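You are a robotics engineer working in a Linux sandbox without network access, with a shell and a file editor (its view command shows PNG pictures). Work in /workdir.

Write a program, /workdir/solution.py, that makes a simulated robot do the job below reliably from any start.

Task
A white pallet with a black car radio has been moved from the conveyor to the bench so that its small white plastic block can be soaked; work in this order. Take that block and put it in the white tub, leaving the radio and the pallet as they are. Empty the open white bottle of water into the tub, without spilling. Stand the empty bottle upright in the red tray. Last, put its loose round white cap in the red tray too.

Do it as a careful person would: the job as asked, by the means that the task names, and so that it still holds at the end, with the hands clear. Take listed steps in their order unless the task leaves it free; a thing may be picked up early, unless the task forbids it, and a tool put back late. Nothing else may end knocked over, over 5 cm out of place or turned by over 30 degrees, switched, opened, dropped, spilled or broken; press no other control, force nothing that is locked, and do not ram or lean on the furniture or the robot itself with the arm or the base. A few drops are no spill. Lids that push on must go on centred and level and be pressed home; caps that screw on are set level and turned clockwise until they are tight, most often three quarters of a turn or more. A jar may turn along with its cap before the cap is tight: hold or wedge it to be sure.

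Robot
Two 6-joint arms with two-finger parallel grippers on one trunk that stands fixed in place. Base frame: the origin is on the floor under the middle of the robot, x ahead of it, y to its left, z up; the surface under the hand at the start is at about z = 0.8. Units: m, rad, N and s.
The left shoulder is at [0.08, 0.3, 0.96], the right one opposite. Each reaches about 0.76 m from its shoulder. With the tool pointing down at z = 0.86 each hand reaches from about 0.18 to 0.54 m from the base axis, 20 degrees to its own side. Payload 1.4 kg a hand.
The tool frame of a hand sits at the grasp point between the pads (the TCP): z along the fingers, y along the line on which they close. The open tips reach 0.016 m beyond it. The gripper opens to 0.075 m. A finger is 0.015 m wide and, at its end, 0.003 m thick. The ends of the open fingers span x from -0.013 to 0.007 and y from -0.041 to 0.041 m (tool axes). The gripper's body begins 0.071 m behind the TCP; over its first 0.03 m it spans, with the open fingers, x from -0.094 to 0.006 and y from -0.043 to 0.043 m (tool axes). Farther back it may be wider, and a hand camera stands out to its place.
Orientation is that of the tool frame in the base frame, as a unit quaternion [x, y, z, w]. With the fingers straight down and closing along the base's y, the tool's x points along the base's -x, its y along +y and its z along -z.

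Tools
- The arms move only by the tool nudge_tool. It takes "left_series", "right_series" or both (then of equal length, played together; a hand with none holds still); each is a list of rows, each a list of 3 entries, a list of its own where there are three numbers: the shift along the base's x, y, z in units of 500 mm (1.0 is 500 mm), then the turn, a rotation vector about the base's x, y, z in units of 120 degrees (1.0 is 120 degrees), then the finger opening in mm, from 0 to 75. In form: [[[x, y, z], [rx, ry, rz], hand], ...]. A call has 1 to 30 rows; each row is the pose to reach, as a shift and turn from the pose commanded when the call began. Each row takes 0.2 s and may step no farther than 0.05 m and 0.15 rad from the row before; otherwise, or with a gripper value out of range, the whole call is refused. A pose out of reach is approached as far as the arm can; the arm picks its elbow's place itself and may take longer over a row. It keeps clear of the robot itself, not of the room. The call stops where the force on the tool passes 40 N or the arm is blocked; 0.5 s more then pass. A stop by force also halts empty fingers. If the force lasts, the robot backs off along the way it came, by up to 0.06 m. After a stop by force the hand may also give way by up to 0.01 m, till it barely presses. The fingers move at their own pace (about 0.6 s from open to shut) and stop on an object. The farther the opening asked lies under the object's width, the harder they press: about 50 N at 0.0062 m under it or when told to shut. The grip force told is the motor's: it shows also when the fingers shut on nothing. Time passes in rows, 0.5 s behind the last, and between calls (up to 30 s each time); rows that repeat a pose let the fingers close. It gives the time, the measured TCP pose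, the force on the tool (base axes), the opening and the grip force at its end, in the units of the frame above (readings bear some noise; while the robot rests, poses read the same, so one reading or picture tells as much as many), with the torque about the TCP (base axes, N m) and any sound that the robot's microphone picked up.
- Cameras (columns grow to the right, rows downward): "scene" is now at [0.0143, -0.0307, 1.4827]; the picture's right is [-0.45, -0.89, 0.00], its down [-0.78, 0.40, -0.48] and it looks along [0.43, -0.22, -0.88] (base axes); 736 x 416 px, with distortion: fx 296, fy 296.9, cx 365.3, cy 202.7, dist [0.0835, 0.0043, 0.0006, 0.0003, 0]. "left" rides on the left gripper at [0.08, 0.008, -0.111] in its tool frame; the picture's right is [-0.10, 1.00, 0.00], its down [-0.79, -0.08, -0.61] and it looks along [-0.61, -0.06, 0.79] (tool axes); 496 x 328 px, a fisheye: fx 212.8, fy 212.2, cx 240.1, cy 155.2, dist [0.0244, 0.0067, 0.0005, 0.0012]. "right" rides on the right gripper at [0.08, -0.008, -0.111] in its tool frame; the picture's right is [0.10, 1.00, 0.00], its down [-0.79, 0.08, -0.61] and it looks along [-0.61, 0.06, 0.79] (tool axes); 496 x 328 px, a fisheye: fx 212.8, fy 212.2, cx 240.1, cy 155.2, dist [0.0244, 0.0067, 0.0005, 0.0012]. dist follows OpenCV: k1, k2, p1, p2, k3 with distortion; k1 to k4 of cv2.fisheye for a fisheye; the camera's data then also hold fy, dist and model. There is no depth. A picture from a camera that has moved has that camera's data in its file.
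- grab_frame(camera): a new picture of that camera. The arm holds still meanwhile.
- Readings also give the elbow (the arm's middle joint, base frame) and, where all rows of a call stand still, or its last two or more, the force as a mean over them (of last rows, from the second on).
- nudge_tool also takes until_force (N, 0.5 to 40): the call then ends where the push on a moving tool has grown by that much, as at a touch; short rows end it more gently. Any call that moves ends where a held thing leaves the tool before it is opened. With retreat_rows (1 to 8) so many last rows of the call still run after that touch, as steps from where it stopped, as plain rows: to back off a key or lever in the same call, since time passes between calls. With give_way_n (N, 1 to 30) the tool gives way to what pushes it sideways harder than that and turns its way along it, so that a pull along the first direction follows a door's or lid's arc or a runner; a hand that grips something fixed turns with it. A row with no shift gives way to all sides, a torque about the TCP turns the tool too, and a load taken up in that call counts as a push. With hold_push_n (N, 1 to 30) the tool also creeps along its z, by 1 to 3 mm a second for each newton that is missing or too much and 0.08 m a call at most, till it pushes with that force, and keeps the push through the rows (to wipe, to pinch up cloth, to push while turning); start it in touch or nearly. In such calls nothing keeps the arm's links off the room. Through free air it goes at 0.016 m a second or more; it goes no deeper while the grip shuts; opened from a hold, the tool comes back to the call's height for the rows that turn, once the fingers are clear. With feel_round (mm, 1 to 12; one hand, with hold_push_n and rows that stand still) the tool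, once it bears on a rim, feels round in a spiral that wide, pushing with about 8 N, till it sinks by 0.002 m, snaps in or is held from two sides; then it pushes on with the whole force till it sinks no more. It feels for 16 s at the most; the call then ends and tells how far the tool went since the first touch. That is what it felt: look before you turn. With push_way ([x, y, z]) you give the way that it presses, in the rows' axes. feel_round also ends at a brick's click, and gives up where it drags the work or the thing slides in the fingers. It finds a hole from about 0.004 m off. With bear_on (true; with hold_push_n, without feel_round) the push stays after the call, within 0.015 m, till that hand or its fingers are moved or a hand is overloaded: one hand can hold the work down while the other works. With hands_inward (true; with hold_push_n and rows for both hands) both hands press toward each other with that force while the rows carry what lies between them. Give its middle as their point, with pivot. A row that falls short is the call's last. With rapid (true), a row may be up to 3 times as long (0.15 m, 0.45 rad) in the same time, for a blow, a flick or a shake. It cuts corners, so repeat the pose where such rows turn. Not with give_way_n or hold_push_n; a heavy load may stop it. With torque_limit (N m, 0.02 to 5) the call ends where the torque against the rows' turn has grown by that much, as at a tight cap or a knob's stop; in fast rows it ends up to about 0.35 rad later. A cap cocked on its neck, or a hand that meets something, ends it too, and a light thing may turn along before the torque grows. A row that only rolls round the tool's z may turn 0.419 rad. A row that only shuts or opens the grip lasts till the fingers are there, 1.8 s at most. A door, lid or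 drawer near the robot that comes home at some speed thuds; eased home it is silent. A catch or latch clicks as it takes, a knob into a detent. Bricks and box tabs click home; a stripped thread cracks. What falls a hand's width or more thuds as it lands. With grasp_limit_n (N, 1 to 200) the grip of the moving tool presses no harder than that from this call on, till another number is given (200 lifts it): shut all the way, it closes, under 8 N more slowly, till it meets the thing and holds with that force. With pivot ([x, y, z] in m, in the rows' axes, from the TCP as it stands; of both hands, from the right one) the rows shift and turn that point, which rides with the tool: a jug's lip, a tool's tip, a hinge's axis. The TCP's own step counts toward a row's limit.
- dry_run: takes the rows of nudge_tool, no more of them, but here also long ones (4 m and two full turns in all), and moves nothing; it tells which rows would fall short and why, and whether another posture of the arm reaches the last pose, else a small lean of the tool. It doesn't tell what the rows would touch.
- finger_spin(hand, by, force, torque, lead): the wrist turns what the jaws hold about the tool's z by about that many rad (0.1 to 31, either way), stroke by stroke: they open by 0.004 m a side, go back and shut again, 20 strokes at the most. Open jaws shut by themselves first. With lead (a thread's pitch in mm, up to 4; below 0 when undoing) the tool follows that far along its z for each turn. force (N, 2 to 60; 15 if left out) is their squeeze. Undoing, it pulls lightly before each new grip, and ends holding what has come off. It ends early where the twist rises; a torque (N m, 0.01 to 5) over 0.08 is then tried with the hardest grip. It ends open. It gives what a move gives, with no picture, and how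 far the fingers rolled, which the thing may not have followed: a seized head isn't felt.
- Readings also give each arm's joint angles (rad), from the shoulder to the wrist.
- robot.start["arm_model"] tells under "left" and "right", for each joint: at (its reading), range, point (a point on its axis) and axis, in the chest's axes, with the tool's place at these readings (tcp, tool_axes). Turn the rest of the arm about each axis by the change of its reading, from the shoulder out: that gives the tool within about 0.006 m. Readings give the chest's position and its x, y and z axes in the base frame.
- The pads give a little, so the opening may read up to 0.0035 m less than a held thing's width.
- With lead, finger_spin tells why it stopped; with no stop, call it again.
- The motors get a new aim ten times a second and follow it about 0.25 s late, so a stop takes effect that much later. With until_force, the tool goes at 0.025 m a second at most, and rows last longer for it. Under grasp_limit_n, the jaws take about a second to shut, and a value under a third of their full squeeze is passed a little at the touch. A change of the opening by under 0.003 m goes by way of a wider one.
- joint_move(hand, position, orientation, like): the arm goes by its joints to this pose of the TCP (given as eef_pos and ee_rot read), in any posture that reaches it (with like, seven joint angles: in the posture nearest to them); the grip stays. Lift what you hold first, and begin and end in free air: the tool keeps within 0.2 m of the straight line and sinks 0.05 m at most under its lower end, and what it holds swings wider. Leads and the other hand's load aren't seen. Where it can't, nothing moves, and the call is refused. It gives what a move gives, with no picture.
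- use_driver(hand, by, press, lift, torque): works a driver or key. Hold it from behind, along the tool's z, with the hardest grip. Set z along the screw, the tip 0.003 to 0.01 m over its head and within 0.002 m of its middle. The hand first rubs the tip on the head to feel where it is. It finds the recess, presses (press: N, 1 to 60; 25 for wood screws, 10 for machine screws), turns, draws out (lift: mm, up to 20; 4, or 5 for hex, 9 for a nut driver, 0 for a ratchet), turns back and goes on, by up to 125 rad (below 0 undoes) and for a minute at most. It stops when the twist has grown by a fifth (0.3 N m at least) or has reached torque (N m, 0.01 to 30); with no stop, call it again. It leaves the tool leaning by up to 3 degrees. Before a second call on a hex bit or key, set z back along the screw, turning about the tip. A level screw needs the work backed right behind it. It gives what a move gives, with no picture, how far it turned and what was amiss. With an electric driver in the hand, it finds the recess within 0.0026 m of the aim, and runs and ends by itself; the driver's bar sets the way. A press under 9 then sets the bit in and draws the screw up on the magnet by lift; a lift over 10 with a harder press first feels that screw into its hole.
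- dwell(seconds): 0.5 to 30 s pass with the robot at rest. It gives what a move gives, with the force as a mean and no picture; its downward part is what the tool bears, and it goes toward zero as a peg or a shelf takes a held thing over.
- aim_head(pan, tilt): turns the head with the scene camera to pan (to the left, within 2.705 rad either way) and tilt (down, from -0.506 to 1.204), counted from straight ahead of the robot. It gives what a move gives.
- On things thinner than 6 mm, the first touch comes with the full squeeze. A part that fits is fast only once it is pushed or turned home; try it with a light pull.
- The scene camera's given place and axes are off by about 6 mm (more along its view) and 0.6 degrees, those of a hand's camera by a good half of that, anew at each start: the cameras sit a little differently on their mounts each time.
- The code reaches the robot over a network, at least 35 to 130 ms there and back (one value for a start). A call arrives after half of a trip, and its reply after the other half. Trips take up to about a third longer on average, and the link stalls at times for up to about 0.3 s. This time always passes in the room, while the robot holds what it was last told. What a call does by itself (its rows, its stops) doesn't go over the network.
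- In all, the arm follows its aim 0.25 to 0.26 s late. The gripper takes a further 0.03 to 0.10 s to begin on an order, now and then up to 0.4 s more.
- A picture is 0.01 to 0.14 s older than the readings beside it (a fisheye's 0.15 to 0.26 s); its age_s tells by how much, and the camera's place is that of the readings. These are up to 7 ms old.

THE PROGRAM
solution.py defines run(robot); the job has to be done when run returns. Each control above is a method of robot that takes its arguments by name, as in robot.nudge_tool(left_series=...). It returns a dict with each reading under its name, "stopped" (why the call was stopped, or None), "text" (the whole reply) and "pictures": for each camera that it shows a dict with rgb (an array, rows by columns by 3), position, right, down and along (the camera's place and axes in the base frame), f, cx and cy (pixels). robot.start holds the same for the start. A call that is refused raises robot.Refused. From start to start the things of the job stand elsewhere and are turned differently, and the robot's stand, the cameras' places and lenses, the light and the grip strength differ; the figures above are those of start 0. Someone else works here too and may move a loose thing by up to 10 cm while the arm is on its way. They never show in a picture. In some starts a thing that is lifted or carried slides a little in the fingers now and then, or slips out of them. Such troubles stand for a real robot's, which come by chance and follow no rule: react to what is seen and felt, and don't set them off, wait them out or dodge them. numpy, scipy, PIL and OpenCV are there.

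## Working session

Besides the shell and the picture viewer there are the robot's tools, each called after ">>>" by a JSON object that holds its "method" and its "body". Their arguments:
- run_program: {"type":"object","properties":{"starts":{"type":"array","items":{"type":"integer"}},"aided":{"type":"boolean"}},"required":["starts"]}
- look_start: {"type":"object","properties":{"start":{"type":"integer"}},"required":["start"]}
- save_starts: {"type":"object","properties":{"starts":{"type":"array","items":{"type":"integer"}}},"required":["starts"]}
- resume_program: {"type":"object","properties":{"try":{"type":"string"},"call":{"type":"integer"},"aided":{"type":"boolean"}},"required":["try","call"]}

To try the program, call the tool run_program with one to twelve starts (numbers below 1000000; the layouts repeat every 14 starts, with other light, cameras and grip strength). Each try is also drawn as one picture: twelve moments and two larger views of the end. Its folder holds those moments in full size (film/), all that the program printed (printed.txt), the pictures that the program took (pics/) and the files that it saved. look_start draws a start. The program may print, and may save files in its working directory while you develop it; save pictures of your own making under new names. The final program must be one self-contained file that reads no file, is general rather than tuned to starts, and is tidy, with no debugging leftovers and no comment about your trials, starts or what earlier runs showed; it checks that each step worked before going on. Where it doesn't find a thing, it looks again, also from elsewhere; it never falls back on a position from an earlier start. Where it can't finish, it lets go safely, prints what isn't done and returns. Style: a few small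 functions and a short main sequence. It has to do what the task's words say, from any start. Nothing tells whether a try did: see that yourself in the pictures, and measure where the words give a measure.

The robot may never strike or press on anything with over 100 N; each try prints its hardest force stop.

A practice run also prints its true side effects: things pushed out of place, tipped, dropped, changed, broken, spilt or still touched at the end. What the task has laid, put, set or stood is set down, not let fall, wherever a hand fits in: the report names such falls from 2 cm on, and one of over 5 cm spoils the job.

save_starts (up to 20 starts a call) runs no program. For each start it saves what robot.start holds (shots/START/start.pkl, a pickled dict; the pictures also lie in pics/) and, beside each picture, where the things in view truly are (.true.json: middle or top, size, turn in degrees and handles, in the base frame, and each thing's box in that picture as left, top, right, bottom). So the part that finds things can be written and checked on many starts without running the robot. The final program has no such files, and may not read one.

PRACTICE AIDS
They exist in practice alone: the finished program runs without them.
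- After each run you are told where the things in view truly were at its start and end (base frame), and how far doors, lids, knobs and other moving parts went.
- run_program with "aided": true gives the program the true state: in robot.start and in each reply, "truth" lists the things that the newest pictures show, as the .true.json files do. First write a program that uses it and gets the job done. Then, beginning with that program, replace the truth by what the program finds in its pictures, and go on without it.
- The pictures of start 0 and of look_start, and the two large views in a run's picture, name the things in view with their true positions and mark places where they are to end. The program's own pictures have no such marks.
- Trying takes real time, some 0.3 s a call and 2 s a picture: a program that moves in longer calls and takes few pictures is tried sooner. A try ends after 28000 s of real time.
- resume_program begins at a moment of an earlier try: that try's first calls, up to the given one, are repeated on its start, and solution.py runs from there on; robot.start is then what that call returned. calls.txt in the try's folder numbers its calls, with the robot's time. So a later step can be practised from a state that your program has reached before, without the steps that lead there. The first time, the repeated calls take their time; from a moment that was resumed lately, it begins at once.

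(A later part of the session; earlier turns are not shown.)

>>> {"method": "run_program", "body": {"starts": [71,72,74,75,76,78,80], "aided": true}}

```text
start 71: the program ran to its end; ended at 292 s after 157 calls; force stops 0; side effects: none; picture: runs/020_start71/film.png
truly, at the start (base frame, m): small white edge block middle [0.422, 0.192, 0.809], turned -90.0 degrees; sponge tub middle [0.522, -0.037, 0.82], turned -18.0 degrees; rinse water bottle middle [0.509, -0.167, 0.874], turned -178.0 degrees; reject tray top [0.368, -0.231, 0.804], turned -93.0 degrees; lid middle [0.35, 0.06, 0.808], turned -90.0 degrees; reject tray middle [0.368, -0.231, 0.827], turned -93.0 degrees; radio volume knob middle [0.47, 0.298, 0.855], turned to 0.0 degrees (shut 0.0, open 270.0); radio test key middle [0.48, 0.287, 0.888], slid to -0.0 (shut 0.0, open 0.001); radio lower left soft key middle [0.477, 0.261, 0.881], slid to -0.0 (shut 0.0, open 0.001); screwdriver direction slider middle [0.567, -0.27, 0.853], slid to 0.0 (shut 0.0, open 0.009); radio mute key middle [0.482, 0.306, 0.888], slid to -0.0 (shut 0.0, open 0.001); radio disc key middle [0.482, 0.287, 0.904], slid to -0.0 (shut 0.0, open 0.001); radio upper left soft key middle [0.48, 0.261, 0.902], slid to -0.0 (shut 0.0, open 0.001); radio aux key middle [0.484, 0.306, 0.904], slid to -0.0 (shut 0.0, open 0.001); electric screwdriver middle [0.567, -0.307, 0.831], turned -90.0 degrees; radio am key middle [0.484, 0.287, 0.92], slid to -0.0 (shut 0.0, open 0.001)
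truly, at the end (base frame, m): small white edge block middle [0.533, -0.028, 0.811], turned -59.0 degrees; sponge tub middle [0.522, -0.037, 0.82], turned -18.0 degrees; rinse water bottle middle [0.408, -0.239, 0.878], turned -112.0 degrees; reject tray top [0.368, -0.231, 0.804], turned -93.0 degrees; lid middle [0.347, -0.24, 0.812], turned -90.0 degrees; reject tray middle [0.368, -0.231, 0.827], turned -93.0 degrees; blue print button middle [0.384, 0.73, 0.877], slid to -0.0 (shut 0.0, open 0.002); printer lid middle [0.46, 0.76, 0.882], turned to -0.0 degrees (shut 0.0, open 110.0); label printer middle [0.426, 0.76, 0.839], turned -90.0 degrees; radio fm key middle [0.486, 0.308, 0.92], slid to -0.0 (shut 0.0, open 0.001); radio power key middle [0.488, 0.298, 0.936], slid to -0.0 (shut 0.0, open 0.001); radio aux key middle [0.484, 0.308, 0.904], slid to -0.0 (shut 0.0, open 0.001); radio mute key middle [0.482, 0.308, 0.888], slid to -0.0 (shut 0.0, open 0.001); radio am key middle [0.484, 0.288, 0.92], slid to -0.0 (shut 0.0, open 0.001); radio disc key middle [0.482, 0.288, 0.904], slid to -0.0 (shut 0.0, open 0.001); radio test key middle [0.48, 0.288, 0.888], slid to -0.0 (shut 0.0, open 0.001)
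truly, parts that move: radio volume knob turns from 0 (shut) to 270 (open) degrees: 0 at the start, 0 to 0 on the way, 0 at the end; radio test key slides from 0 (shut) to 1 (open) mm: -0 at the start, -0 to -0 on the way, -0 at the end; radio lower left soft key slides from 0 (shut) to 1 (open) mm: -0 at the start, -0 to -0 on the way, -0 at the end; screwdriver direction slider slides from 0 (shut) to 9 (open) mm: 0 at the start, 0 to 0 on the way, 0 at the end; radio mute key slides from 0 (shut) to 1 (open) mm: -0 at the start, -0 to -0 on the way, -0 at the end; radio disc key slides from 0 (shut) to 1 (open) mm: -0 at the start, -0 to -0 on the way, -0 at the end; radio upper left soft key slides from 0 (shut) to 1 (open) mm: -0 at the start, -0 to -0 on the way, -0 at the end; radio aux key slides from 0 (shut) to 1 (open) mm: -0 at the start, -0 to -0 on the way, -0 at the end
the tub is not where it was
the left hand does not get to its place
the left hand does not get to its place
Done.

start 72: the program ran to its end; ended at 256 s after 139 calls; force stops 0; side effects: none; picture: runs/020_start72/film.png
truly, at the start (base frame, m): small white edge block middle [0.522, 0.242, 0.809], turned -90.0 degrees; sponge tub middle [0.459, 0.011, 0.82], turned -163.0 degrees; rinse water bottle middle [0.627, -0.091, 0.874], turned 90.0 degrees; reject tray top [0.434, -0.194, 0.804], turned 171.0 degrees; lid middle [0.45, 0.11, 0.808], turned -90.0 degrees; reject tray middle [0.434, -0.194, 0.827], turned 171.0 degrees; radio lower left soft key middle [0.577, 0.311, 0.881], slid to -0.0 (shut 0.0, open 0.001); radio back key middle [0.571, 0.276, 0.844], slid to -0.0 (shut 0.0, open 0.001); radio upper left soft key middle [0.58, 0.311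, 0.902], slid to -0.0 (shut 0.0, open 0.001); radio test key middle [0.58, 0.337, 0.888], slid to -0.0 (shut 0.0, open 0.001); radio seek key middle [0.57, 0.25, 0.844], slid to -0.0 (shut 0.0, open 0.001); radio disc key middle [0.582, 0.337, 0.904], slid to -0.0 (shut 0.0, open 0.001); radio mute key middle [0.582, 0.356, 0.888], slid to -0.0 (shut 0.0, open 0.001); radio am key middle [0.584, 0.337, 0.92], slid to -0.0 (shut 0.0, open 0.001); radio aux key middle [0.584, 0.356, 0.904], slid to -0.0 (shut 0.0, open 0.001); radio tone key middle [0.571, 0.224, 0.844], slid to -0.0 (shut 0.0, open 0.001)
truly, at the end (base frame, m): small white edge block middle [0.462, 0.012, 0.813], turned -160.0 degrees; sponge tub middle [0.459, 0.011, 0.82], turned -163.0 degrees; rinse water bottle middle [0.456, -0.173, 0.878], turned -11.0 degrees; reject tray top [0.434, -0.194, 0.804], turned 171.0 degrees; lid middle [0.448, -0.243, 0.812], turned -8.0 degrees; reject tray middle [0.434, -0.194, 0.827], turned 171.0 degrees; blue print button middle [0.484, 0.78, 0.877], slid to -0.0 (shut 0.0, open 0.002); radio fm key middle [0.586, 0.356, 0.92], slid to -0.0 (shut 0.0, open 0.001); radio power key middle [0.588, 0.346, 0.936], slid to -0.0 (shut 0.0, open 0.001); radio aux key middle [0.584, 0.356, 0.904], slid to -0.0 (shut 0.0, open 0.001); radio am key middle [0.584, 0.337, 0.92], slid to -0.0 (shut 0.0, open 0.001); radio mute key middle [0.582, 0.356, 0.888], slid to -0.0 (shut 0.0, open 0.001); radio disc key middle [0.582, 0.337, 0.904], slid to -0.0 (shut 0.0, open 0.001); radio test key middle [0.58, 0.337, 0.888], slid to -0.0 (shut 0.0, open 0.001); radio volume knob middle [0.57, 0.348, 0.855], turned to 0.0 degrees (shut 0.0, open 270.0); radio upper left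 soft key middle [0.58, 0.311, 0.902], slid to -0.0 (shut 0.0, open 0.001)
truly, parts that move: radio lower left soft key slides from 0 (shut) to 1 (open) mm: -0 at the start, -0 to -0 on the way, -0 at the end; radio back key slides from 0 (shut) to 1 (open) mm: -0 at the start, -0 to -0 on the way, -0 at the end; radio upper left soft key slides from 0 (shut) to 1 (open) mm: -0 at the start, -0 to -0 on the way, -0 at the end; radio test key slides from 0 (shut) to 1 (open) mm: -0 at the start, -0 to -0 on the way, -0 at the end; radio seek key slides from 0 (shut) to 1 (open) mm: -0 at the start, -0 to -0 on the way, -0 at the end; radio disc key slides from 0 (shut) to 1 (open) mm: -0 at the start, -0 to -0 on the way, -0 at the end; radio mute key slides from 0 (shut) to 1 (open) mm: -0 at the start, -0 to -0 on the way, -0 at the end; radio am key slides from 0 (shut) to 1 (open) mm: -0 at the start, -0 to -0 on the way, -0 at the end
Done.

start 74: the program ran to its end; ended at 249 s after 129 calls; force stops 0; side effects: none; picture: runs/020_start74/film.png
truly, at the start (base frame, m): small white edge block middle [0.472, 0.142, 0.809], turned -90.0 degrees; sponge tub middle [0.463, -0.096, 0.82], turned -94.0 degrees; rinse water bottle middle [0.631, -0.109, 0.874], turned -95.0 degrees; reject tray top [0.443, -0.259, 0.804], turned 99.0 degrees; lid middle [0.4, 0.01, 0.808], turned -90.0 degrees; reject tray middle [0.443, -0.259, 0.827], turned 99.0 degrees; radio volume knob middle [0.52, 0.248, 0.855], turned to 0.0 degrees (shut 0.0, open 270.0); radio mute key middle [0.532, 0.256, 0.888], slid to -0.0 (shut 0.0, open 0.001); radio aux key middle [0.534, 0.256, 0.904], slid to -0.0 (shut 0.0, open 0.001); radio test key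 middle [0.53, 0.237, 0.888], slid to -0.0 (shut 0.0, open 0.001); radio fm key middle [0.536, 0.256, 0.92], slid to -0.0 (shut 0.0, open 0.001); radio disc key middle [0.532, 0.237, 0.904], slid to -0.0 (shut 0.0, open 0.001); radio am key middle [0.534, 0.237, 0.92], slid to -0.0 (shut 0.0, open 0.001); radio lower left soft key middle [0.527, 0.211, 0.881], slid to -0.0 (shut 0.0, open 0.001); radio power key middle [0.538, 0.246, 0.936], slid to -0.0 (shut 0.0, open 0.001); radio upper left soft key middle [0.53, 0.211, 0.902], slid to -0.0 (shut 0.0, open 0.001)
truly, at the end (base frame, m): small white edge block middle [0.47, -0.098, 0.813], turned -94.0 degrees; sponge tub middle [0.463, -0.096, 0.82], turned -94.0 degrees; rinse water bottle middle [0.485, -0.261, 0.878], turned -126.0 degrees; reject tray top [0.443, -0.259, 0.804], turned 99.0 degrees; lid middle [0.433, -0.271, 0.812], turned -62.0 degrees; reject tray middle [0.443, -0.259, 0.827], turned 99.0 degrees; blue print button middle [0.434, 0.68, 0.877], slid to -0.0 (shut 0.0, open 0.002); printer lid middle [0.51, 0.71, 0.882], turned to -0.0 degrees (shut 0.0, open 110.0); label printer middle [0.476, 0.71, 0.839], turned -90.0 degrees; marker pen middle [0.405, 0.835, 0.809], turned -20.0 degrees; radio fm key middle [0.536, 0.256, 0.92], slid to -0.0 (shut 0.0, open 0.001); radio power key middle [0.538, 0.246, 0.936], slid to -0.0 (shut 0.0, open 0.001); radio aux key middle [0.534, 0.256, 0.904], slid to -0.0 (shut 0.0, open 0.001); radio mute key middle [0.532, 0.256, 0.888], slid to -0.0 (shut 0.0, open 0.001); sponge middle [0.63, 0.515, 0.816]; radio am key middle [0.534, 0.237, 0.92], slid to -0.0 (shut 0.0, open 0.001)
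truly, parts that move: radio volume knob turns from 0 (shut) to 270 (open) degrees: 0 at the start, 0 to 0 on the way, 0 at the end; radio mute key slides from 0 (shut) to 1 (open) mm: -0 at the start, -0 to -0 on the way, -0 at the end; radio aux key slides from 0 (shut) to 1 (open) mm: -0 at the start, -0 to -0 on the way, -0 at the end; radio test key slides from 0 (shut) to 1 (open) mm: -0 at the start, -0 to -0 on the way, -0 at the end; radio fm key slides from 0 (shut) to 1 (open) mm: -0 at the start, -0 to -0 on the way, -0 at the end; radio disc key slides from 0 (shut) to 1 (open) mm: -0 at the start, -0 to -0 on the way, -0 at the end; radio am key slides from 0 (shut) to 1 (open) mm: -0 at the start, -0 to -0 on the way, -0 at the end; radio lower left soft key slides from 0 (shut) to 1 (open) mm: -0 at the start, -0 to -0 on the way, -0 at the end
Done.

start 75: the program ran to its end; ended at 294 s after 153 calls; force stops 0; side effects: none; picture: runs/020_start75/film.png
truly, at the start (base frame, m): small white edge block middle [0.522, 0.142, 0.809], turned -90.0 degrees; sponge tub middle [0.47, -0.089, 0.82], turned -164.0 degrees; rinse water bottle middle [0.627, -0.146, 0.874], turned -34.0 degrees; reject tray top [0.512, -0.321, 0.804], turned 45.0 degrees; lid middle [0.45, 0.01, 0.808], turned -90.0 degrees; reject tray middle [0.512, -0.321, 0.827], turned 45.0 degrees; radio volume knob middle [0.57, 0.248, 0.855], turned to 0.0 degrees (shut 0.0, open 270.0); radio mute key middle [0.582, 0.256, 0.888], slid to -0.0 (shut 0.0, open 0.001); radio aux key middle [0.584, 0.256, 0.904], slid to -0.0 (shut 0.0, open 0.001); radio test key middle [0.58, 0.237, 0.888], slid to -0.0 (shut 0.0, open 0.001); radio disc key middle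 [0.582, 0.237, 0.904], slid to -0.0 (shut 0.0, open 0.001); radio fm key middle [0.586, 0.256, 0.92], slid to -0.0 (shut 0.0, open 0.001); radio am key middle [0.584, 0.237, 0.92], slid to -0.0 (shut 0.0, open 0.001); radio lower left soft key middle [0.577, 0.211, 0.881], slid to -0.0 (shut 0.0, open 0.001); radio power key middle [0.588, 0.246, 0.936], slid to -0.0 (shut 0.0, open 0.001); radio upper left soft key middle [0.58, 0.211, 0.902], slid to -0.0 (shut 0.0, open 0.001)
truly, at the end (base frame, m): small white edge block middle [0.48, -0.105, 0.813], turned -150.0 degrees; sponge tub middle [0.47, -0.089, 0.82], turned -164.0 degrees; rinse water bottle middle [0.556, -0.348, 0.878], turned -114.0 degrees; reject tray top [0.515, -0.323, 0.804], turned 45.0 degrees; lid middle [0.496, -0.304, 0.812], turned -89.0 degrees; reject tray middle [0.515, -0.323, 0.827], turned 45.0 degrees; blue print button middle [0.484, 0.68, 0.877], slid to -0.0 (shut 0.0, open 0.002); label printer middle [0.526, 0.71, 0.839], turned -90.0 degrees; printer lid middle [0.56, 0.71, 0.882], turned to -0.0 degrees (shut 0.0, open 110.0); radio fm key middle [0.586, 0.256, 0.92], slid to -0.0 (shut 0.0, open 0.001); radio power key middle [0.588, 0.246, 0.936], slid to -0.0 (shut 0.0, open 0.001); radio aux key middle [0.584, 0.256, 0.904], slid to -0.0 (shut 0.0, open 0.001); radio mute key middle [0.582, 0.256, 0.888], slid to -0.0 (shut 0.0, open 0.001); radio am key middle [0.584, 0.237, 0.92], slid to -0.0 (shut 0.0, open 0.001); radio disc key middle [0.582, 0.237, 0.904], slid to -0.0 (shut 0.0, open 0.001); radio volume knob middle [0.57, 0.248, 0.855], turned to 0.0 degrees (shut 0.0, open 270.0)
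truly, parts that move: radio volume knob turns from 0 (shut) to 270 (open) degrees: 0 at the start, 0 to 0 on the way, 0 at the end; radio mute key slides from 0 (shut) to 1 (open) mm: -0 at the start, -0 to -0 on the way, -0 at the end; radio aux key slides from 0 (shut) to 1 (open) mm: -0 at the start, -0 to -0 on the way, -0 at the end; radio test key slides from 0 (shut) to 1 (open) mm: -0 at the start, -0 to -0 on the way, -0 at the end; radio disc key slides from 0 (shut) to 1 (open) mm: -0 at the start, -0 to -0 on the way, -0 at the end; radio fm key slides from 0 (shut) to 1 (open) mm: -0 at the start, -0 to -0 on the way, -0 at the end; radio am key slides from 0 (shut) to 1 (open) mm: -0 at the start, -0 to -0 on the way, -0 at the end; radio lower left soft key slides from 0 (shut) to 1 (open) mm: -0 at the start, -0 to -0 on the way, -0 at the end
the block is not where it was
Done.

start 76: the program ran to its end; ended at 261 s after 143 calls; force stops 0; side effects: none; picture: runs/020_start76/film.png
truly, at the start (base frame, m): small white edge block middle [0.472, 0.242, 0.809], turned -90.0 degrees; sponge tub middle [0.451, 0.009, 0.82], turned 163.0 degrees; rinse water bottle middle [0.652, 0.042, 0.874], turned 24.0 degrees; reject tray top [0.412, -0.176, 0.804], turned 121.0 degrees; lid middle [0.4, 0.11, 0.808], turned -90.0 degrees; reject tray middle [0.412, -0.176, 0.827], turned 121.0 degrees; radio back key middle [0.521, 0.276, 0.844], slid to -0.0 (shut 0.0, open 0.001); radio volume knob middle [0.52, 0.348, 0.855], turned to 0.0 degrees (shut 0.0, open 270.0); radio seek key middle [0.52, 0.25, 0.844], slid to -0.0 (shut 0.0, open 0.001); radio tone key middle [0.521, 0.224, 0.844], slid to -0.0 (shut 0.0, open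 0.001); radio lower right soft key middle [0.527, 0.188, 0.881], slid to -0.0 (shut 0.0, open 0.001); radio upper right soft key middle [0.53, 0.188, 0.902], slid to -0.0 (shut 0.0, open 0.001); radio star key middle [0.529, 0.168, 0.882], slid to -0.0 (shut 0.0, open 0.001); radio number seven key middle [0.53, 0.168, 0.895], slid to -0.0 (shut 0.0, open 0.001); radio number four key middle [0.532, 0.168, 0.908], slid to -0.0 (shut 0.0, open 0.001); radio number one key middle [0.534, 0.168, 0.921], slid to -0.0 (shut 0.0, open 0.001)
truly, at the end (base frame, m): small white edge block middle [0.458, 0.013, 0.813], turned 174.0 degrees; sponge tub middle [0.451, 0.009, 0.82], turned 163.0 degrees; rinse water bottle middle [0.384, -0.193, 0.878], turned 59.0 degrees; reject tray top [0.413, -0.174, 0.804], turned 122.0 degrees; lid middle [0.435, -0.159, 0.812], turned -133.0 degrees; reject tray middle [0.413, -0.174, 0.827], turned 122.0 degrees; radio fm key middle [0.536, 0.356, 0.92], slid to -0.0 (shut 0.0, open 0.001); radio power key middle [0.538, 0.346, 0.936], slid to -0.0 (shut 0.0, open 0.001); radio aux key middle [0.534, 0.356, 0.904], slid to -0.0 (shut 0.0, open 0.001); radio mute key middle [0.532, 0.356, 0.888], slid to -0.0 (shut 0.0, open 0.001); radio am key middle [0.534, 0.337, 0.92], slid to -0.0 (shut 0.0, open 0.001); radio disc key middle [0.532, 0.337, 0.904], slid to -0.0 (shut 0.0, open 0.001); radio test key middle [0.53, 0.337, 0.888], slid to -0.0 (shut 0.0, open 0.001); radio volume knob middle [0.52, 0.348, 0.855], turned to 0.0 degrees (shut 0.0, open 270.0); radio upper left soft key middle [0.53, 0.311, 0.902], slid to -0.0 (shut 0.0, open 0.001); radio lower left soft key middle [0.527, 0.311, 0.881], slid to -0.0 (shut 0.0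, open 0.001)
truly, parts that move: radio back key slides from 0 (shut) to 1 (open) mm: -0 at the start, -0 to -0 on the way, -0 at the end; radio volume knob turns from 0 (shut) to 270 (open) degrees: 0 at the start, 0 to 0 on the way, 0 at the end; radio seek key slides from 0 (shut) to 1 (open) mm: -0 at the start, -0 to -0 on the way, -0 at the end; radio tone key slides from 0 (shut) to 1 (open) mm: -0 at the start, -0 to -0 on the way, -0 at the end; radio lower right soft key slides from 0 (shut) to 1 (open) mm: -0 at the start, -0 to -0 on the way, -0 at the end; radio upper right soft key slides from 0 (shut) to 1 (open) mm: -0 at the start, -0 to -0 on the way, -0 at the end; radio star key slides from 0 (shut) to 1 (open) mm: -0 at the start, -0 to -0 on the way, -0 at the end; radio number seven key slides from 0 (shut) to 1 (open) mm: -0 at the start, -0 to -0 on the way, -0 at the end
Done.

start 78: the program ran to its end; ended at 265 s after 138 calls; force stops 0; side effects: none; picture: runs/020_start78/film.png
truly, at the start (base frame, m): small white edge block middle [0.522, 0.242, 0.809], turned -90.0 degrees; sponge tub middle [0.57, 0.02, 0.82], turned 0.0 degrees; rinse water bottle middle [0.621, -0.072, 0.874], turned 172.0 degrees; reject tray top [0.509, -0.214, 0.804], turned 105.0 degrees; lid middle [0.45, 0.11, 0.808], turned -90.0 degrees; reject tray middle [0.509, -0.214, 0.827], turned 105.0 degrees; radio back key middle [0.571, 0.276, 0.844], slid to -0.0 (shut 0.0, open 0.001); radio lower left soft key middle [0.577, 0.311, 0.881], slid to -0.0 (shut 0.0, open 0.001); radio volume knob middle [0.57, 0.348, 0.855], turned to 0.0 degrees (shut 0.0, open 270.0); radio upper left soft key middle [0.58, 0.311, 0.902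], slid to -0.0 (shut 0.0, open 0.001); radio seek key middle [0.57, 0.25, 0.844], slid to -0.0 (shut 0.0, open 0.001); radio test key middle [0.58, 0.337, 0.888], slid to -0.0 (shut 0.0, open 0.001); radio disc key middle [0.582, 0.337, 0.904], slid to -0.0 (shut 0.0, open 0.001); radio mute key middle [0.582, 0.356, 0.888], slid to -0.0 (shut 0.0, open 0.001); radio tone key middle [0.571, 0.224, 0.844], slid to -0.0 (shut 0.0, open 0.001); radio am key middle [0.584, 0.337, 0.92], slid to -0.0 (shut 0.0, open 0.001)
truly, at the end (base frame, m): small white edge block middle [0.583, 0.009, 0.811], turned -174.0 degrees; sponge tub middle [0.57, 0.02, 0.82], turned 0.0 degrees; rinse water bottle middle [0.545, -0.191, 0.878], turned 155.0 degrees; reject tray top [0.509, -0.214, 0.804], turned 105.0 degrees; lid middle [0.494, -0.209, 0.812], turned -114.0 degrees; reject tray middle [0.509, -0.214, 0.827], turned 105.0 degrees; radio fm key middle [0.586, 0.356, 0.92], slid to -0.0 (shut 0.0, open 0.001); radio power key middle [0.588, 0.346, 0.936], slid to -0.0 (shut 0.0, open 0.001); radio aux key middle [0.584, 0.356, 0.904], slid to -0.0 (shut 0.0, open 0.001); radio am key middle [0.584, 0.337, 0.92], slid to -0.0 (shut 0.0, open 0.001); radio mute key middle [0.582, 0.356, 0.888], slid to -0.0 (shut 0.0, open 0.001); radio disc key middle [0.582, 0.337, 0.904], slid to -0.0 (shut 0.0, open 0.001); radio test key middle [0.58, 0.337, 0.888], slid to -0.0 (shut 0.0, open 0.001); radio volume knob middle [0.571, 0.348, 0.855], turned to 0.0 degrees (shut 0.0, open 270.0); radio upper left soft key middle [0.58, 0.311, 0.902], slid to -0.0 (shut 0.0, open 0.001); radio lower left soft key middle [0.577, 0.311, 0.881], slid to -0.0 (shut 0.0, open 0.001)
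truly, parts that move: radio back key slides from 0 (shut) to 1 (open) mm: -0 at the start, -0 to -0 on the way, -0 at the end; radio lower left soft key slides from 0 (shut) to 1 (open) mm: -0 at the start, -0 to -0 on the way, -0 at the end; radio volume knob turns from 0 (shut) to 270 (open) degrees: 0 at the start, 0 to 0 on the way, 0 at the end; radio upper left soft key slides from 0 (shut) to 1 (open) mm: -0 at the start, -0 to -0 on the way, -0 at the end; radio seek key slides from 0 (shut) to 1 (open) mm: -0 at the start, -0 to -0 on the way, -0 at the end; radio test key slides from 0 (shut) to 1 (open) mm: -0 at the start, -0 to -0 on the way, -0 at the end; radio disc key slides from 0 (shut) to 1 (open) mm: -0 at the start, -0 to -0 on the way, -0 at the end; radio mute key slides from 0 (shut) to 1 (open) mm: -0 at the start, -0 to -0 on the way, -0 at the end
Done.

start 80: the program ran to its end; ended at 291 s after 146 calls; force stops 0; side effects: none; picture: runs/020_start80/film.png
truly, at the start (base frame, m): small white edge block middle [0.472, 0.292, 0.809], turned -90.0 degrees; sponge tub middle [0.427, 0.07, 0.82], turned 4.0 degrees; rinse water bottle middle [0.678, 0.04, 0.874], turned 1.0 degrees; reject tray top [0.456, -0.181, 0.804], turned 105.0 degrees; lid middle [0.4, 0.16, 0.808], turned -90.0 degrees; reject tray middle [0.456, -0.181, 0.827], turned 105.0 degrees; electric screwdriver middle [0.617, -0.207, 0.831], turned -90.0 degrees; screwdriver direction slider middle [0.617, -0.17, 0.853], slid to 0.0 (shut 0.0, open 0.009); radio volume knob middle [0.52, 0.398, 0.855], turned to 0.0 degrees (shut 0.0, open 270.0); radio mute key middle [0.532, 0.406, 0.888], slid to -0.0 (shut 0.0, open 0.001); radio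 aux key middle [0.534, 0.406, 0.904], slid to -0.0 (shut 0.0, open 0.001); radio fm key middle [0.536, 0.406, 0.92], slid to -0.0 (shut 0.0, open 0.001); radio test key middle [0.53, 0.387, 0.888], slid to -0.0 (shut 0.0, open 0.001); radio disc key middle [0.532, 0.387, 0.904], slid to -0.0 (shut 0.0, open 0.001); radio power key middle [0.538, 0.396, 0.936], slid to -0.0 (shut 0.0, open 0.001); radio am key middle [0.534, 0.387, 0.92], slid to -0.0 (shut 0.0, open 0.001)
truly, at the end (base frame, m): sponge tub middle [0.427, 0.07, 0.82], turned 4.0 degrees; rinse water bottle middle [0.498, -0.182, 0.878], turned 13.0 degrees; reject tray top [0.456, -0.181, 0.804], turned 105.0 degrees; lid middle [0.432, -0.184, 0.812], turned -85.0 degrees; reject tray middle [0.456, -0.181, 0.827], turned 105.0 degrees; radio power key middle [0.538, 0.396, 0.936], slid to -0.0 (shut 0.0, open 0.001); radio fm key middle [0.536, 0.406, 0.92], slid to -0.0 (shut 0.0, open 0.001); radio aux key middle [0.534, 0.406, 0.904], slid to -0.0 (shut 0.0, open 0.001); radio am key middle [0.534, 0.387, 0.92], slid to -0.0 (shut 0.0, open 0.001); radio mute key middle [0.532, 0.406, 0.888], slid to -0.0 (shut 0.0, open 0.001); radio disc key middle [0.532, 0.387, 0.904], slid to -0.0 (shut 0.0, open 0.001); radio test key middle [0.53, 0.387, 0.888], slid to -0.0 (shut 0.0, open 0.001); radio upper left soft key middle [0.53, 0.361, 0.902], slid to -0.0 (shut 0.0, open 0.001); radio volume knob middle [0.52, 0.398, 0.855], turned to 0.0 degrees (shut 0.0, open 270.0); radio lower left soft key middle [0.527, 0.361, 0.881], slid to -0.0 (shut 0.0, open 0.001); radio back key middle [0.521, 0.326, 0.844], slid to -0.0 (shut 0.0, open 0.001)
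truly, parts that move: screwdriver direction slider slides from 0 (shut) to 9 (open) mm: 0 at the start, 0 to 0 on the way, 0 at the end; radio volume knob turns from 0 (shut) to 270 (open) degrees: 0 at the start, 0 to 0 on the way, 0 at the end; radio mute key slides from 0 (shut) to 1 (open) mm: -0 at the start, -0 to -0 on the way, -0 at the end; radio aux key slides from 0 (shut) to 1 (open) mm: -0 at the start, -0 to -0 on the way, -0 at the end; radio fm key slides from 0 (shut) to 1 (open) mm: -0 at the start, -0 to -0 on the way, -0 at the end; radio test key slides from 0 (shut) to 1 (open) mm: -0 at the start, -0 to -0 on the way, -0 at the end; radio disc key slides from 0 (shut) to 1 (open) mm: -0 at the start, -0 to -0 on the way, -0 at the end; radio power key slides from 0 (shut) to 1 (open) mm: -0 at the start, -0 to -0 on the way, -0 at the end
the block is not where it was
Done.
```

```bash
cd /workdir && python3 rep.py '020*' | sed 's/hand out of reach[^}]*}/OOR}/g'; awk -F'[][]' '$2>20 && $2<125' runs/020_start71/debug.txt | grep -v search | cut -c1-200
```

```text
020_start71 s0.12 
  8.0 take block l m0.001 h-1 l45 blo1.42/4 blo1.35/4 cl1,-2,-1 w49.3 rel m0.008 h41 l42 (h0.99/1) tub1.09/11 {46.1 "left OOR} (h1.01/0) tub1.0/14 {50.0 "left OOR} (h1.08/0) tub0.88/26 **50.0 the tub is not where it was** {54.0 "left OOR} {54.8 "left OOR} {55.6 "left OOR} {56.5 "left OOR} **56.5 the left hand does not get to its place** {57.3 "left OOR} {58.1 "left OOR} {59.0 "left OOR} {59.8 "left OOR} **59.8 the left hand does not get to its place** s0.12 s0.43 rel m0.003 h19 l43 (h1.11/-0) tub1.21/17 (h1.09/-0) tub1.14/4 foot2,-1,3 <radio moved 0,2,0 t0> <radio moved 1,2,0 t0> s0.21 
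  95.9 take bottle r m0.021 h-40 l62 bot0.65/11 bot0.59/4 bot0.74/2 bot0.77/6 cl-0,-0,-2 w58.3 (h0.88/-1) tub1.05/12 (h0.93/-1) tub1.1/10 (h0.93/1) tub1.1/3 pour 120,-25 r0.026 (h0.8/2) entry0.67/12 mouth0,-3,1,t0 s0.38 (h0.81/-3) tra1.17/6 foot0,0,-0 (h0.55/0) entry1.02/9 foot4,0,6 s0.38 
  242.2 take cap r m0.028 h-10 l36 cap1.16/8 cap1.18/3 cap1.18/1 cl0,-0,-2 w28.4 rel m0.01 h-10 l46 (h0.56/14) tra1.35/8 foot-0,-0,-0 s0.38
020_start72 s-0.15 
  8.0 take block l m0.001 h-1 l45 blo1.35/17 blo1.35/2 blo1.33/4 cl-1,1,-1 w49.6 rel m0.023 h-72 l28 (h1.18/1) tub1.08/6 foot2,0,0 <block moved -1,3,-8 t0> s0.00 
  61.4 take bottle r m0.028 h55 l59 bot0.75/27 bot0.73/4 bot0.82/5 bot0.75/3 cl3,1,4 w57.3 (h0.79/-0) tub1.0/9 (h0.8/-1) tub0.98/5 pour 130,-15 r0.025 (h1.05/2) entry0.21/37 mouth3,-3,9,t0 s0.12 (h0.91/-2) tra1.25/25 (h0.9/2) tra1.25/3 foot-1,-1,-1 (h0.64/-0) entry0.79/6 <bottle moved 4,3,-7 t7> foot2,1,8 <bottle moved 3,-10,-2 t0> T0.008 s0.12 
  198.0 take cap r m0.01 h-15 l48 cap1.0/23 cap1.03/1 cap1.04/3 cl0,2,-0 w28.3 rel m0.004 h69 l45 (h0.83/-1) tra1.16/16 (h0.83/0) tra1.24/3 foot-1,-1,-1 s0.12
020_start74 s-0.07 
  8.3 take block l m-0.0 h-1 l45 blo1.31/5 blo1.32/3 cl1,0,-1 w49.4 rel m0.021 h-6 l34 (h0.94/1) tub1.13/8 foot1,-0,1 s0.04 
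  62.3 take bottle r m0.019 h65 l56 bot0.8/15 bot0.86/5 bot0.88/1 bot0.83/3 cl3,-1,3 w57.8 (h0.94/-1) tub1.07/8 pour -70,15 r0.025 (h0.96/-1) entry0.39/65 mouth-7,1,-4,t-1 s0.20 (h0.83/-0) tra1.23/5 foot1,0,1 (h0.69/0) entry1.0/7 foot4,1,5 <bottle moved -1,-4,-1 t0> s0.20 
  199.0 take cap r m0.027 h-35 l36 cap1.11/7 cap1.1/5 cl-1,-0,-2 w28.6 rel m0.008 h2 l46 (h0.81/1) tra1.32/5 foot1,-0,1 s0.20
020_start75 s-0.02 
  8.2 take block l m0.0 h1 l42 blo1.32/30 blo1.39/3 <block moved -47,42,0 t0> <block moved -8,7,0 t0> blo0.58/8 **31.1 the block is not where it was** s-0.02 
  43.6 take block l m0.026 h-4 l36 blo1.44/4 blo1.42/2 cl1,-0,-0 w49.3 rel m0.021 h-72 l33 (h1.43/-1) tub1.06/12 (h1.12/-0) tub1.06/6 foot1,-1,8 s0.06 
  99.3 take bottle r m0.024 h15 l56 bot0.62/27 bot0.61/2 bot0.69/3 bot0.75/3 <bottle moved -1,4,0 t0> cl3,2,2 w57.4 (h0.93/-0) tub1.07/11 (h0.9/-1) tub1.07/1 pour -60,15 r0.024 (h1.07/-1) entry0.79/3 mouth2,10,-8,t-4 s0.22 (h0.94/4) tra1.27/9 (h0.95/-0) tra1.28/1 foot-1,1,7 (h0.97/-2) entry0.93/6 foot3,-0,7 s0.21 
  241.8 take cap r m0.025 h-45 l36 cap1.12/14 {260.4 'right OOR} cap1.14/5 cap1.12/3 cl2,1,-0 w28.6 rel m0.014 h-40 l45 (h0.66/6) tra1.36/7 foot0,-1,-0 s0.23
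020_start76 s-0.04 
  8.0 take block l m-0.003 h-1 l45 blo1.31/8 blo1.35/1 blo1.2/2 cl3,-1,2 w49.2 rel m0.021 h-92 l29 (h1.17/1) tub1.08/4 foot-1,-0,1 s0.07 
  62.9 take bottle r m0.028 h50 l62 bot0.78/14 bot0.79/3 bot0.88/3 bot0.76/2 cl2,2,-0 w58.4 (h0.69/2) tub1.02/10 (h0.75/-0) tub1.09/2 pour -40,25 r0.026 (h0.65/-1) entry1.08/8 mouth3,8,4,t-1 s0.24 (h0.79/-3) tra1.21/13 (h0.81/-1) tra1.24/3 foot1,1,0 (h0.61/12) entry1.07/5 foot1,1,7 s0.24 
  207.6 take cap r m0.006 h70 l27 cap1.17/12 cap1.25/1 cap1.19/1 cl-1,2,-2 w28.4 rel m0.002 h24 l13 T0.011 (h1.16/-2) tra1.01/25 (h1.16/0) tra0.86/11 (h1.16/0) tra0.82/6 foot1,-1,2 s0.25
020_start78 s0.13 
  8.1 take block l m-0.001 h1 l45 blo1.39/7 blo1.37/2 cl1,1,-2 w49.3 rel m0.015 h-66 l39 (h0.82/1) tub1.04/11 (h0.75/-1) tub0.94/7 foot1,-1,5 s0.23 
  67.1 take bottle r m0.025 h-5 l62 bot0.65/19 bot0.68/8 bot0.68/3 bot0.77/8 bot0.84/4 cl2,1,4 w59.2 (h0.9/-2) tub1.03/11 (h0.95/0) tub1.04/3 pour 130,-35 r0.017 (h0.9/-1) entry0.95/25 mouth-0,8,-8,t1 s0.39 (h0.86/1) tra1.29/26 (h0.86/-1) tra1.34/2 foot0,2,-1 (h0.59/0) entry0.93/9 foot3,2,5 <bottle moved -5,2,-1 t0> s0.39 
  215.0 take cap r m0.027 h45 l36 cap1.17/6 cap1.05/4 cl2,2,-0 w28.5 rel m0.012 h21 l47 (h0.67/15) tra1.32/8 foot1,-1,0 s0.39
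020_start80 s0.02 
  8.0 take block l m0.002 h0 l45 blo1.38/2 <block moved -38,37,0 t0> blo0.63/16 **26.4 the block is not where it was** s0.01 
  37.4 take block l m0.026 h0 l36 blo1.35/2 blo1.42/2 cl-1,-1,-2 w49.6 rel m0.023 h-83 l22 (h1.05/2) tub1.05/11 (h1.09/-1) tub1.06/1 foot-1,-1,1 s0.12 
  92.6 take bottle r m0.015 h35 l65 bot0.64/11 bot0.71/2 bot0.8/4 bot0.84/5 cl1,2,2 w58.7 (h0.63/3) tub0.96/4 pour -20,35 r0.026 (h0.49/1) entry1.04/2 mouth3,3,-1,t-3 s0.29 (h0.56/0) tra1.14/17 (h0.65/0) tra1.16/1 foot0,-0,-0 (h0.01/28) entry0.96/5 foot3,0,4 <bottle moved 0,-5,-1 t0> s0.30 
  235.4 take cap l m0.028 h-85 l36 cap1.14/4 cap1.1/4 cl-1,-1,-1 w28.4 rel m0.005 h-81 l40 (h0.87/1) tra1.27/12 (h0.81/-0) tra1.31/3 foot-0,0,-1 s0.30
  [22.6] sight block 1.42 change [-0.2  2.9  2.7] offset [-0.2  2.9  2.7] twist [-0.9  0.8  4.1]
  [25.7] sight block 1.35 change [-2.8 -3.  -1.2] offset [-3.  -0.1  1.5] twist [-1.1 -0.4  4.7]
  [29.2] reach [-5.   1.8 -1.5]
  [30.4] reach [ 0.762 -0.318 -1.07 ]
  [32.6] closed [ 1.2 -1.5 -1.4] 0.0493
  [34.2] release merit 0.008 heading 41 lean 42
  [34.2] travel [0.013 0.013 0.029] [0.297 0.063 0.897]
  [42.1] held 0.99 [ 0.175 -1.018  1.171] [-0.261 -0.486  0.055]
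  [42.1] sight tub 1.09 change [-10.2   4.3  -0.1] offset [-13.2   4.3   1.4] twist [ 0.4 -5.3  1.6]
  [46.1] nudge_tool ["left hand out of reach, approached as far as the arm can: row 2 (row 2: the arm can't take that pose from this posture; short by 0.006 m and 0.052 rad)"]
  [46.1] held 1.01 [0.275 0.121 0.292] [ 0.049  0.055 -0.063]
  [46.1] sight tub 1.0 change [ -4.3   4.9 -12.5] offset [-17.5   9.2 -11.1] twist [-1.4 -5.1  2.9]
  [50.0] nudge_tool ["left hand out of reach, approached as far as the arm can: row 1 (row 1: the arm can't take that pose from this posture; short by 0.018 m and 0.035 rad)"]
  [50.0] held 1.08 [-0.3 -1.9  0.2] [-0.266 -0.581 -0.027]
  [50.0] sight tub 0.88 change [ 6.4 -8.9 23.6] offset [-11.1   0.3  12.5] twist [-0.6 -5.5  1.7]
  [50.0] TROUBLE the tub is not where it was
  [54.0] nudge_tool ["left hand out of reach, approached as far as the arm can: row 1 (row 1: the arm can't take that pose from this posture; short by 0.009 m and 0.0 rad)"]
  [54.0] reach [  0.7  -0.5 -45.6]
  [54.8] nudge_tool ["left hand out of reach, approached as far as the arm can: row 1 (row 1: the arm can't take that pose from this posture; short by 0.008 m and 0.0 rad)"]
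  [54.8] reach [  0.2   0.3 -42.9]
  [55.6] nudge_tool ["left hand out of reach, approached as far as the arm can: row 1 (row 1: the arm can't take that pose from this posture; short by 0.008 m and 0.0 rad)"]
  [55.6] reach [ -1.2   1.6 -42.2]
  [56.5] nudge_tool ["left hand out of reach, approached as far as the arm can: row 1 (row 1: the arm can't take that pose from this posture; short by 0.012 m and 0.0 rad)"]
  [56.5] reach [ -1.5   2.  -31. ]
  [56.5] TROUBLE the left hand does not get to its place
  [57.3] nudge_tool ["left hand out of reach, approached as far as the arm can: row 1 (row 1: the arm can't take that pose from this posture; short by 0.008 m and 0.0 rad)"]
  [57.3] reach [ -0.6  -0.3 -48.7]
  [58.1] nudge_tool ["left hand out of reach, approached as far as the arm can: row 1 (row 1: the arm can't take that pose from this posture; short by 0.01 m and 0.0 rad)"]
  [58.1] reach [ -0.6   0.6 -45.4]
  [59.0] nudge_tool ["left hand out of reach, approached as far as the arm can: row 1 (row 1: the arm can't take that pose from this posture; short by 0.009 m and 0.0 rad)"]
  [59.0] reach [ -0.5   0.3 -43.3]
  [59.8] nudge_tool ["left hand out of reach, approached as far as the arm can: row 1 (row 1: the arm can't take that pose from this posture; short by 0.011 m and 0.0 rad)"]
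  [59.8] reach [ -0.8   1.3 -41.1]
  [59.8] TROUBLE the left hand does not get to its place
  [60.9] survey {'bottle': (array([ 0.506, -0.161]), -4), 'tray': (array([ 0.37 , -0.225]), -4), 'cap': (array([0.351, 0.06 ]), 0)} shade 0.122185096
  [65.1] survey {'bottle': (array([ 0.506, -0.161]), -4), 'tray': (array([ 0.37 , -0.225]), -4), 'cap': (array([0.351, 0.06 ]), 0), 'tub': (array([ 0.52 , -0.031]), 163)} shade 0.4338069
  [65.1] release merit 0.003 heading 19 lean 43
  [65.1] travel [0.03  0.03  0.032] [ 0.42  -0.026  0.913]
  [73.4] held 1.11 [-0.6  2.2 -0.4] [ 0.838  1.439 -0.045]
  [73.4] sight tub 1.21 change [10.4 -7.9 11.6] offset [-7.1  1.3  0.5] twist [-3.5 -4.4  3.5]
  [77.3] held 1.09 [ 1.113  0.429 -0.157] [-0.157 -1.254  0.007]
  [77.3] sight tub 1.14 change [-2.   3.  -0.2] offset [-9.1  4.3  0.3] twist [-3.1 -4.1  3. ]
  [81.0] stage [ 1.7 -1.4 10.9]
  [82.9] stage [-0.3  1.2  3.9]
  [84.3] stage [ 2.3 -1.4  3.2]
  [84.3] foot [ 0.516 -0.032  0.822] [ 2.3 -1.4  3.2]
  [87.7] reach [ -1.8   1.9 -18.4]
  [88.8] travel [0.048 0.048 0.049] [0.397 0.277 0.99 ]
  [91.9] TRUTH radio [0.488, 0.296, 0.936] -> [0.488, 0.298, 0.936] 0
  [91.9] TRUTH radio [0.47, 0.298, 0.855] -> [0.471, 0.3, 0.855] 0
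  [95.9] survey {'tub': (array([ 0.518, -0.032]), 164), 'bottle': (array([ 0.504, -0.16 ]), 0), 'tray': (array([ 0.37 , -0.225]), -3), 'cap': (array([0.351, 0.06 ]), 0)} shade 0.20807071
  [95.9] take bottle right merit 0.021 heading -40 lean 62
  [95.9] travel [0.05  0.048 0.049] [ 0.306 -0.302  0.992]
  [109.0] sight bottle 0.65 change [ 2.7  7.6 -7.3] offset [-6.5 11.8 -7.3] twist [ 1.9 -2.8 -1.8]
  [112.2] sight bottle 0.59 change [0.1 3.5 0.2] offset [-6.4 15.3 -7.1] twist [ 2.3 -2.8 -1.3]
  [115.7] sight bottle 0.74 change [-0.797 -1.394  0.246] offset [-7.2 14.  -6.8] twist [ 2.4 -3.7 -1.7]
  [118.8] sight bottle 0.77 change [ 1.6 -3.2  4.2] offset [-5.5 10.7 -2.6] twist [ 2.6 -2.3 -1.9]
  [122.4] reach [-2.6 -1.4 -2.3]
  [124.4] closed [-0.5 -0.1 -1.8] 0.0583
```

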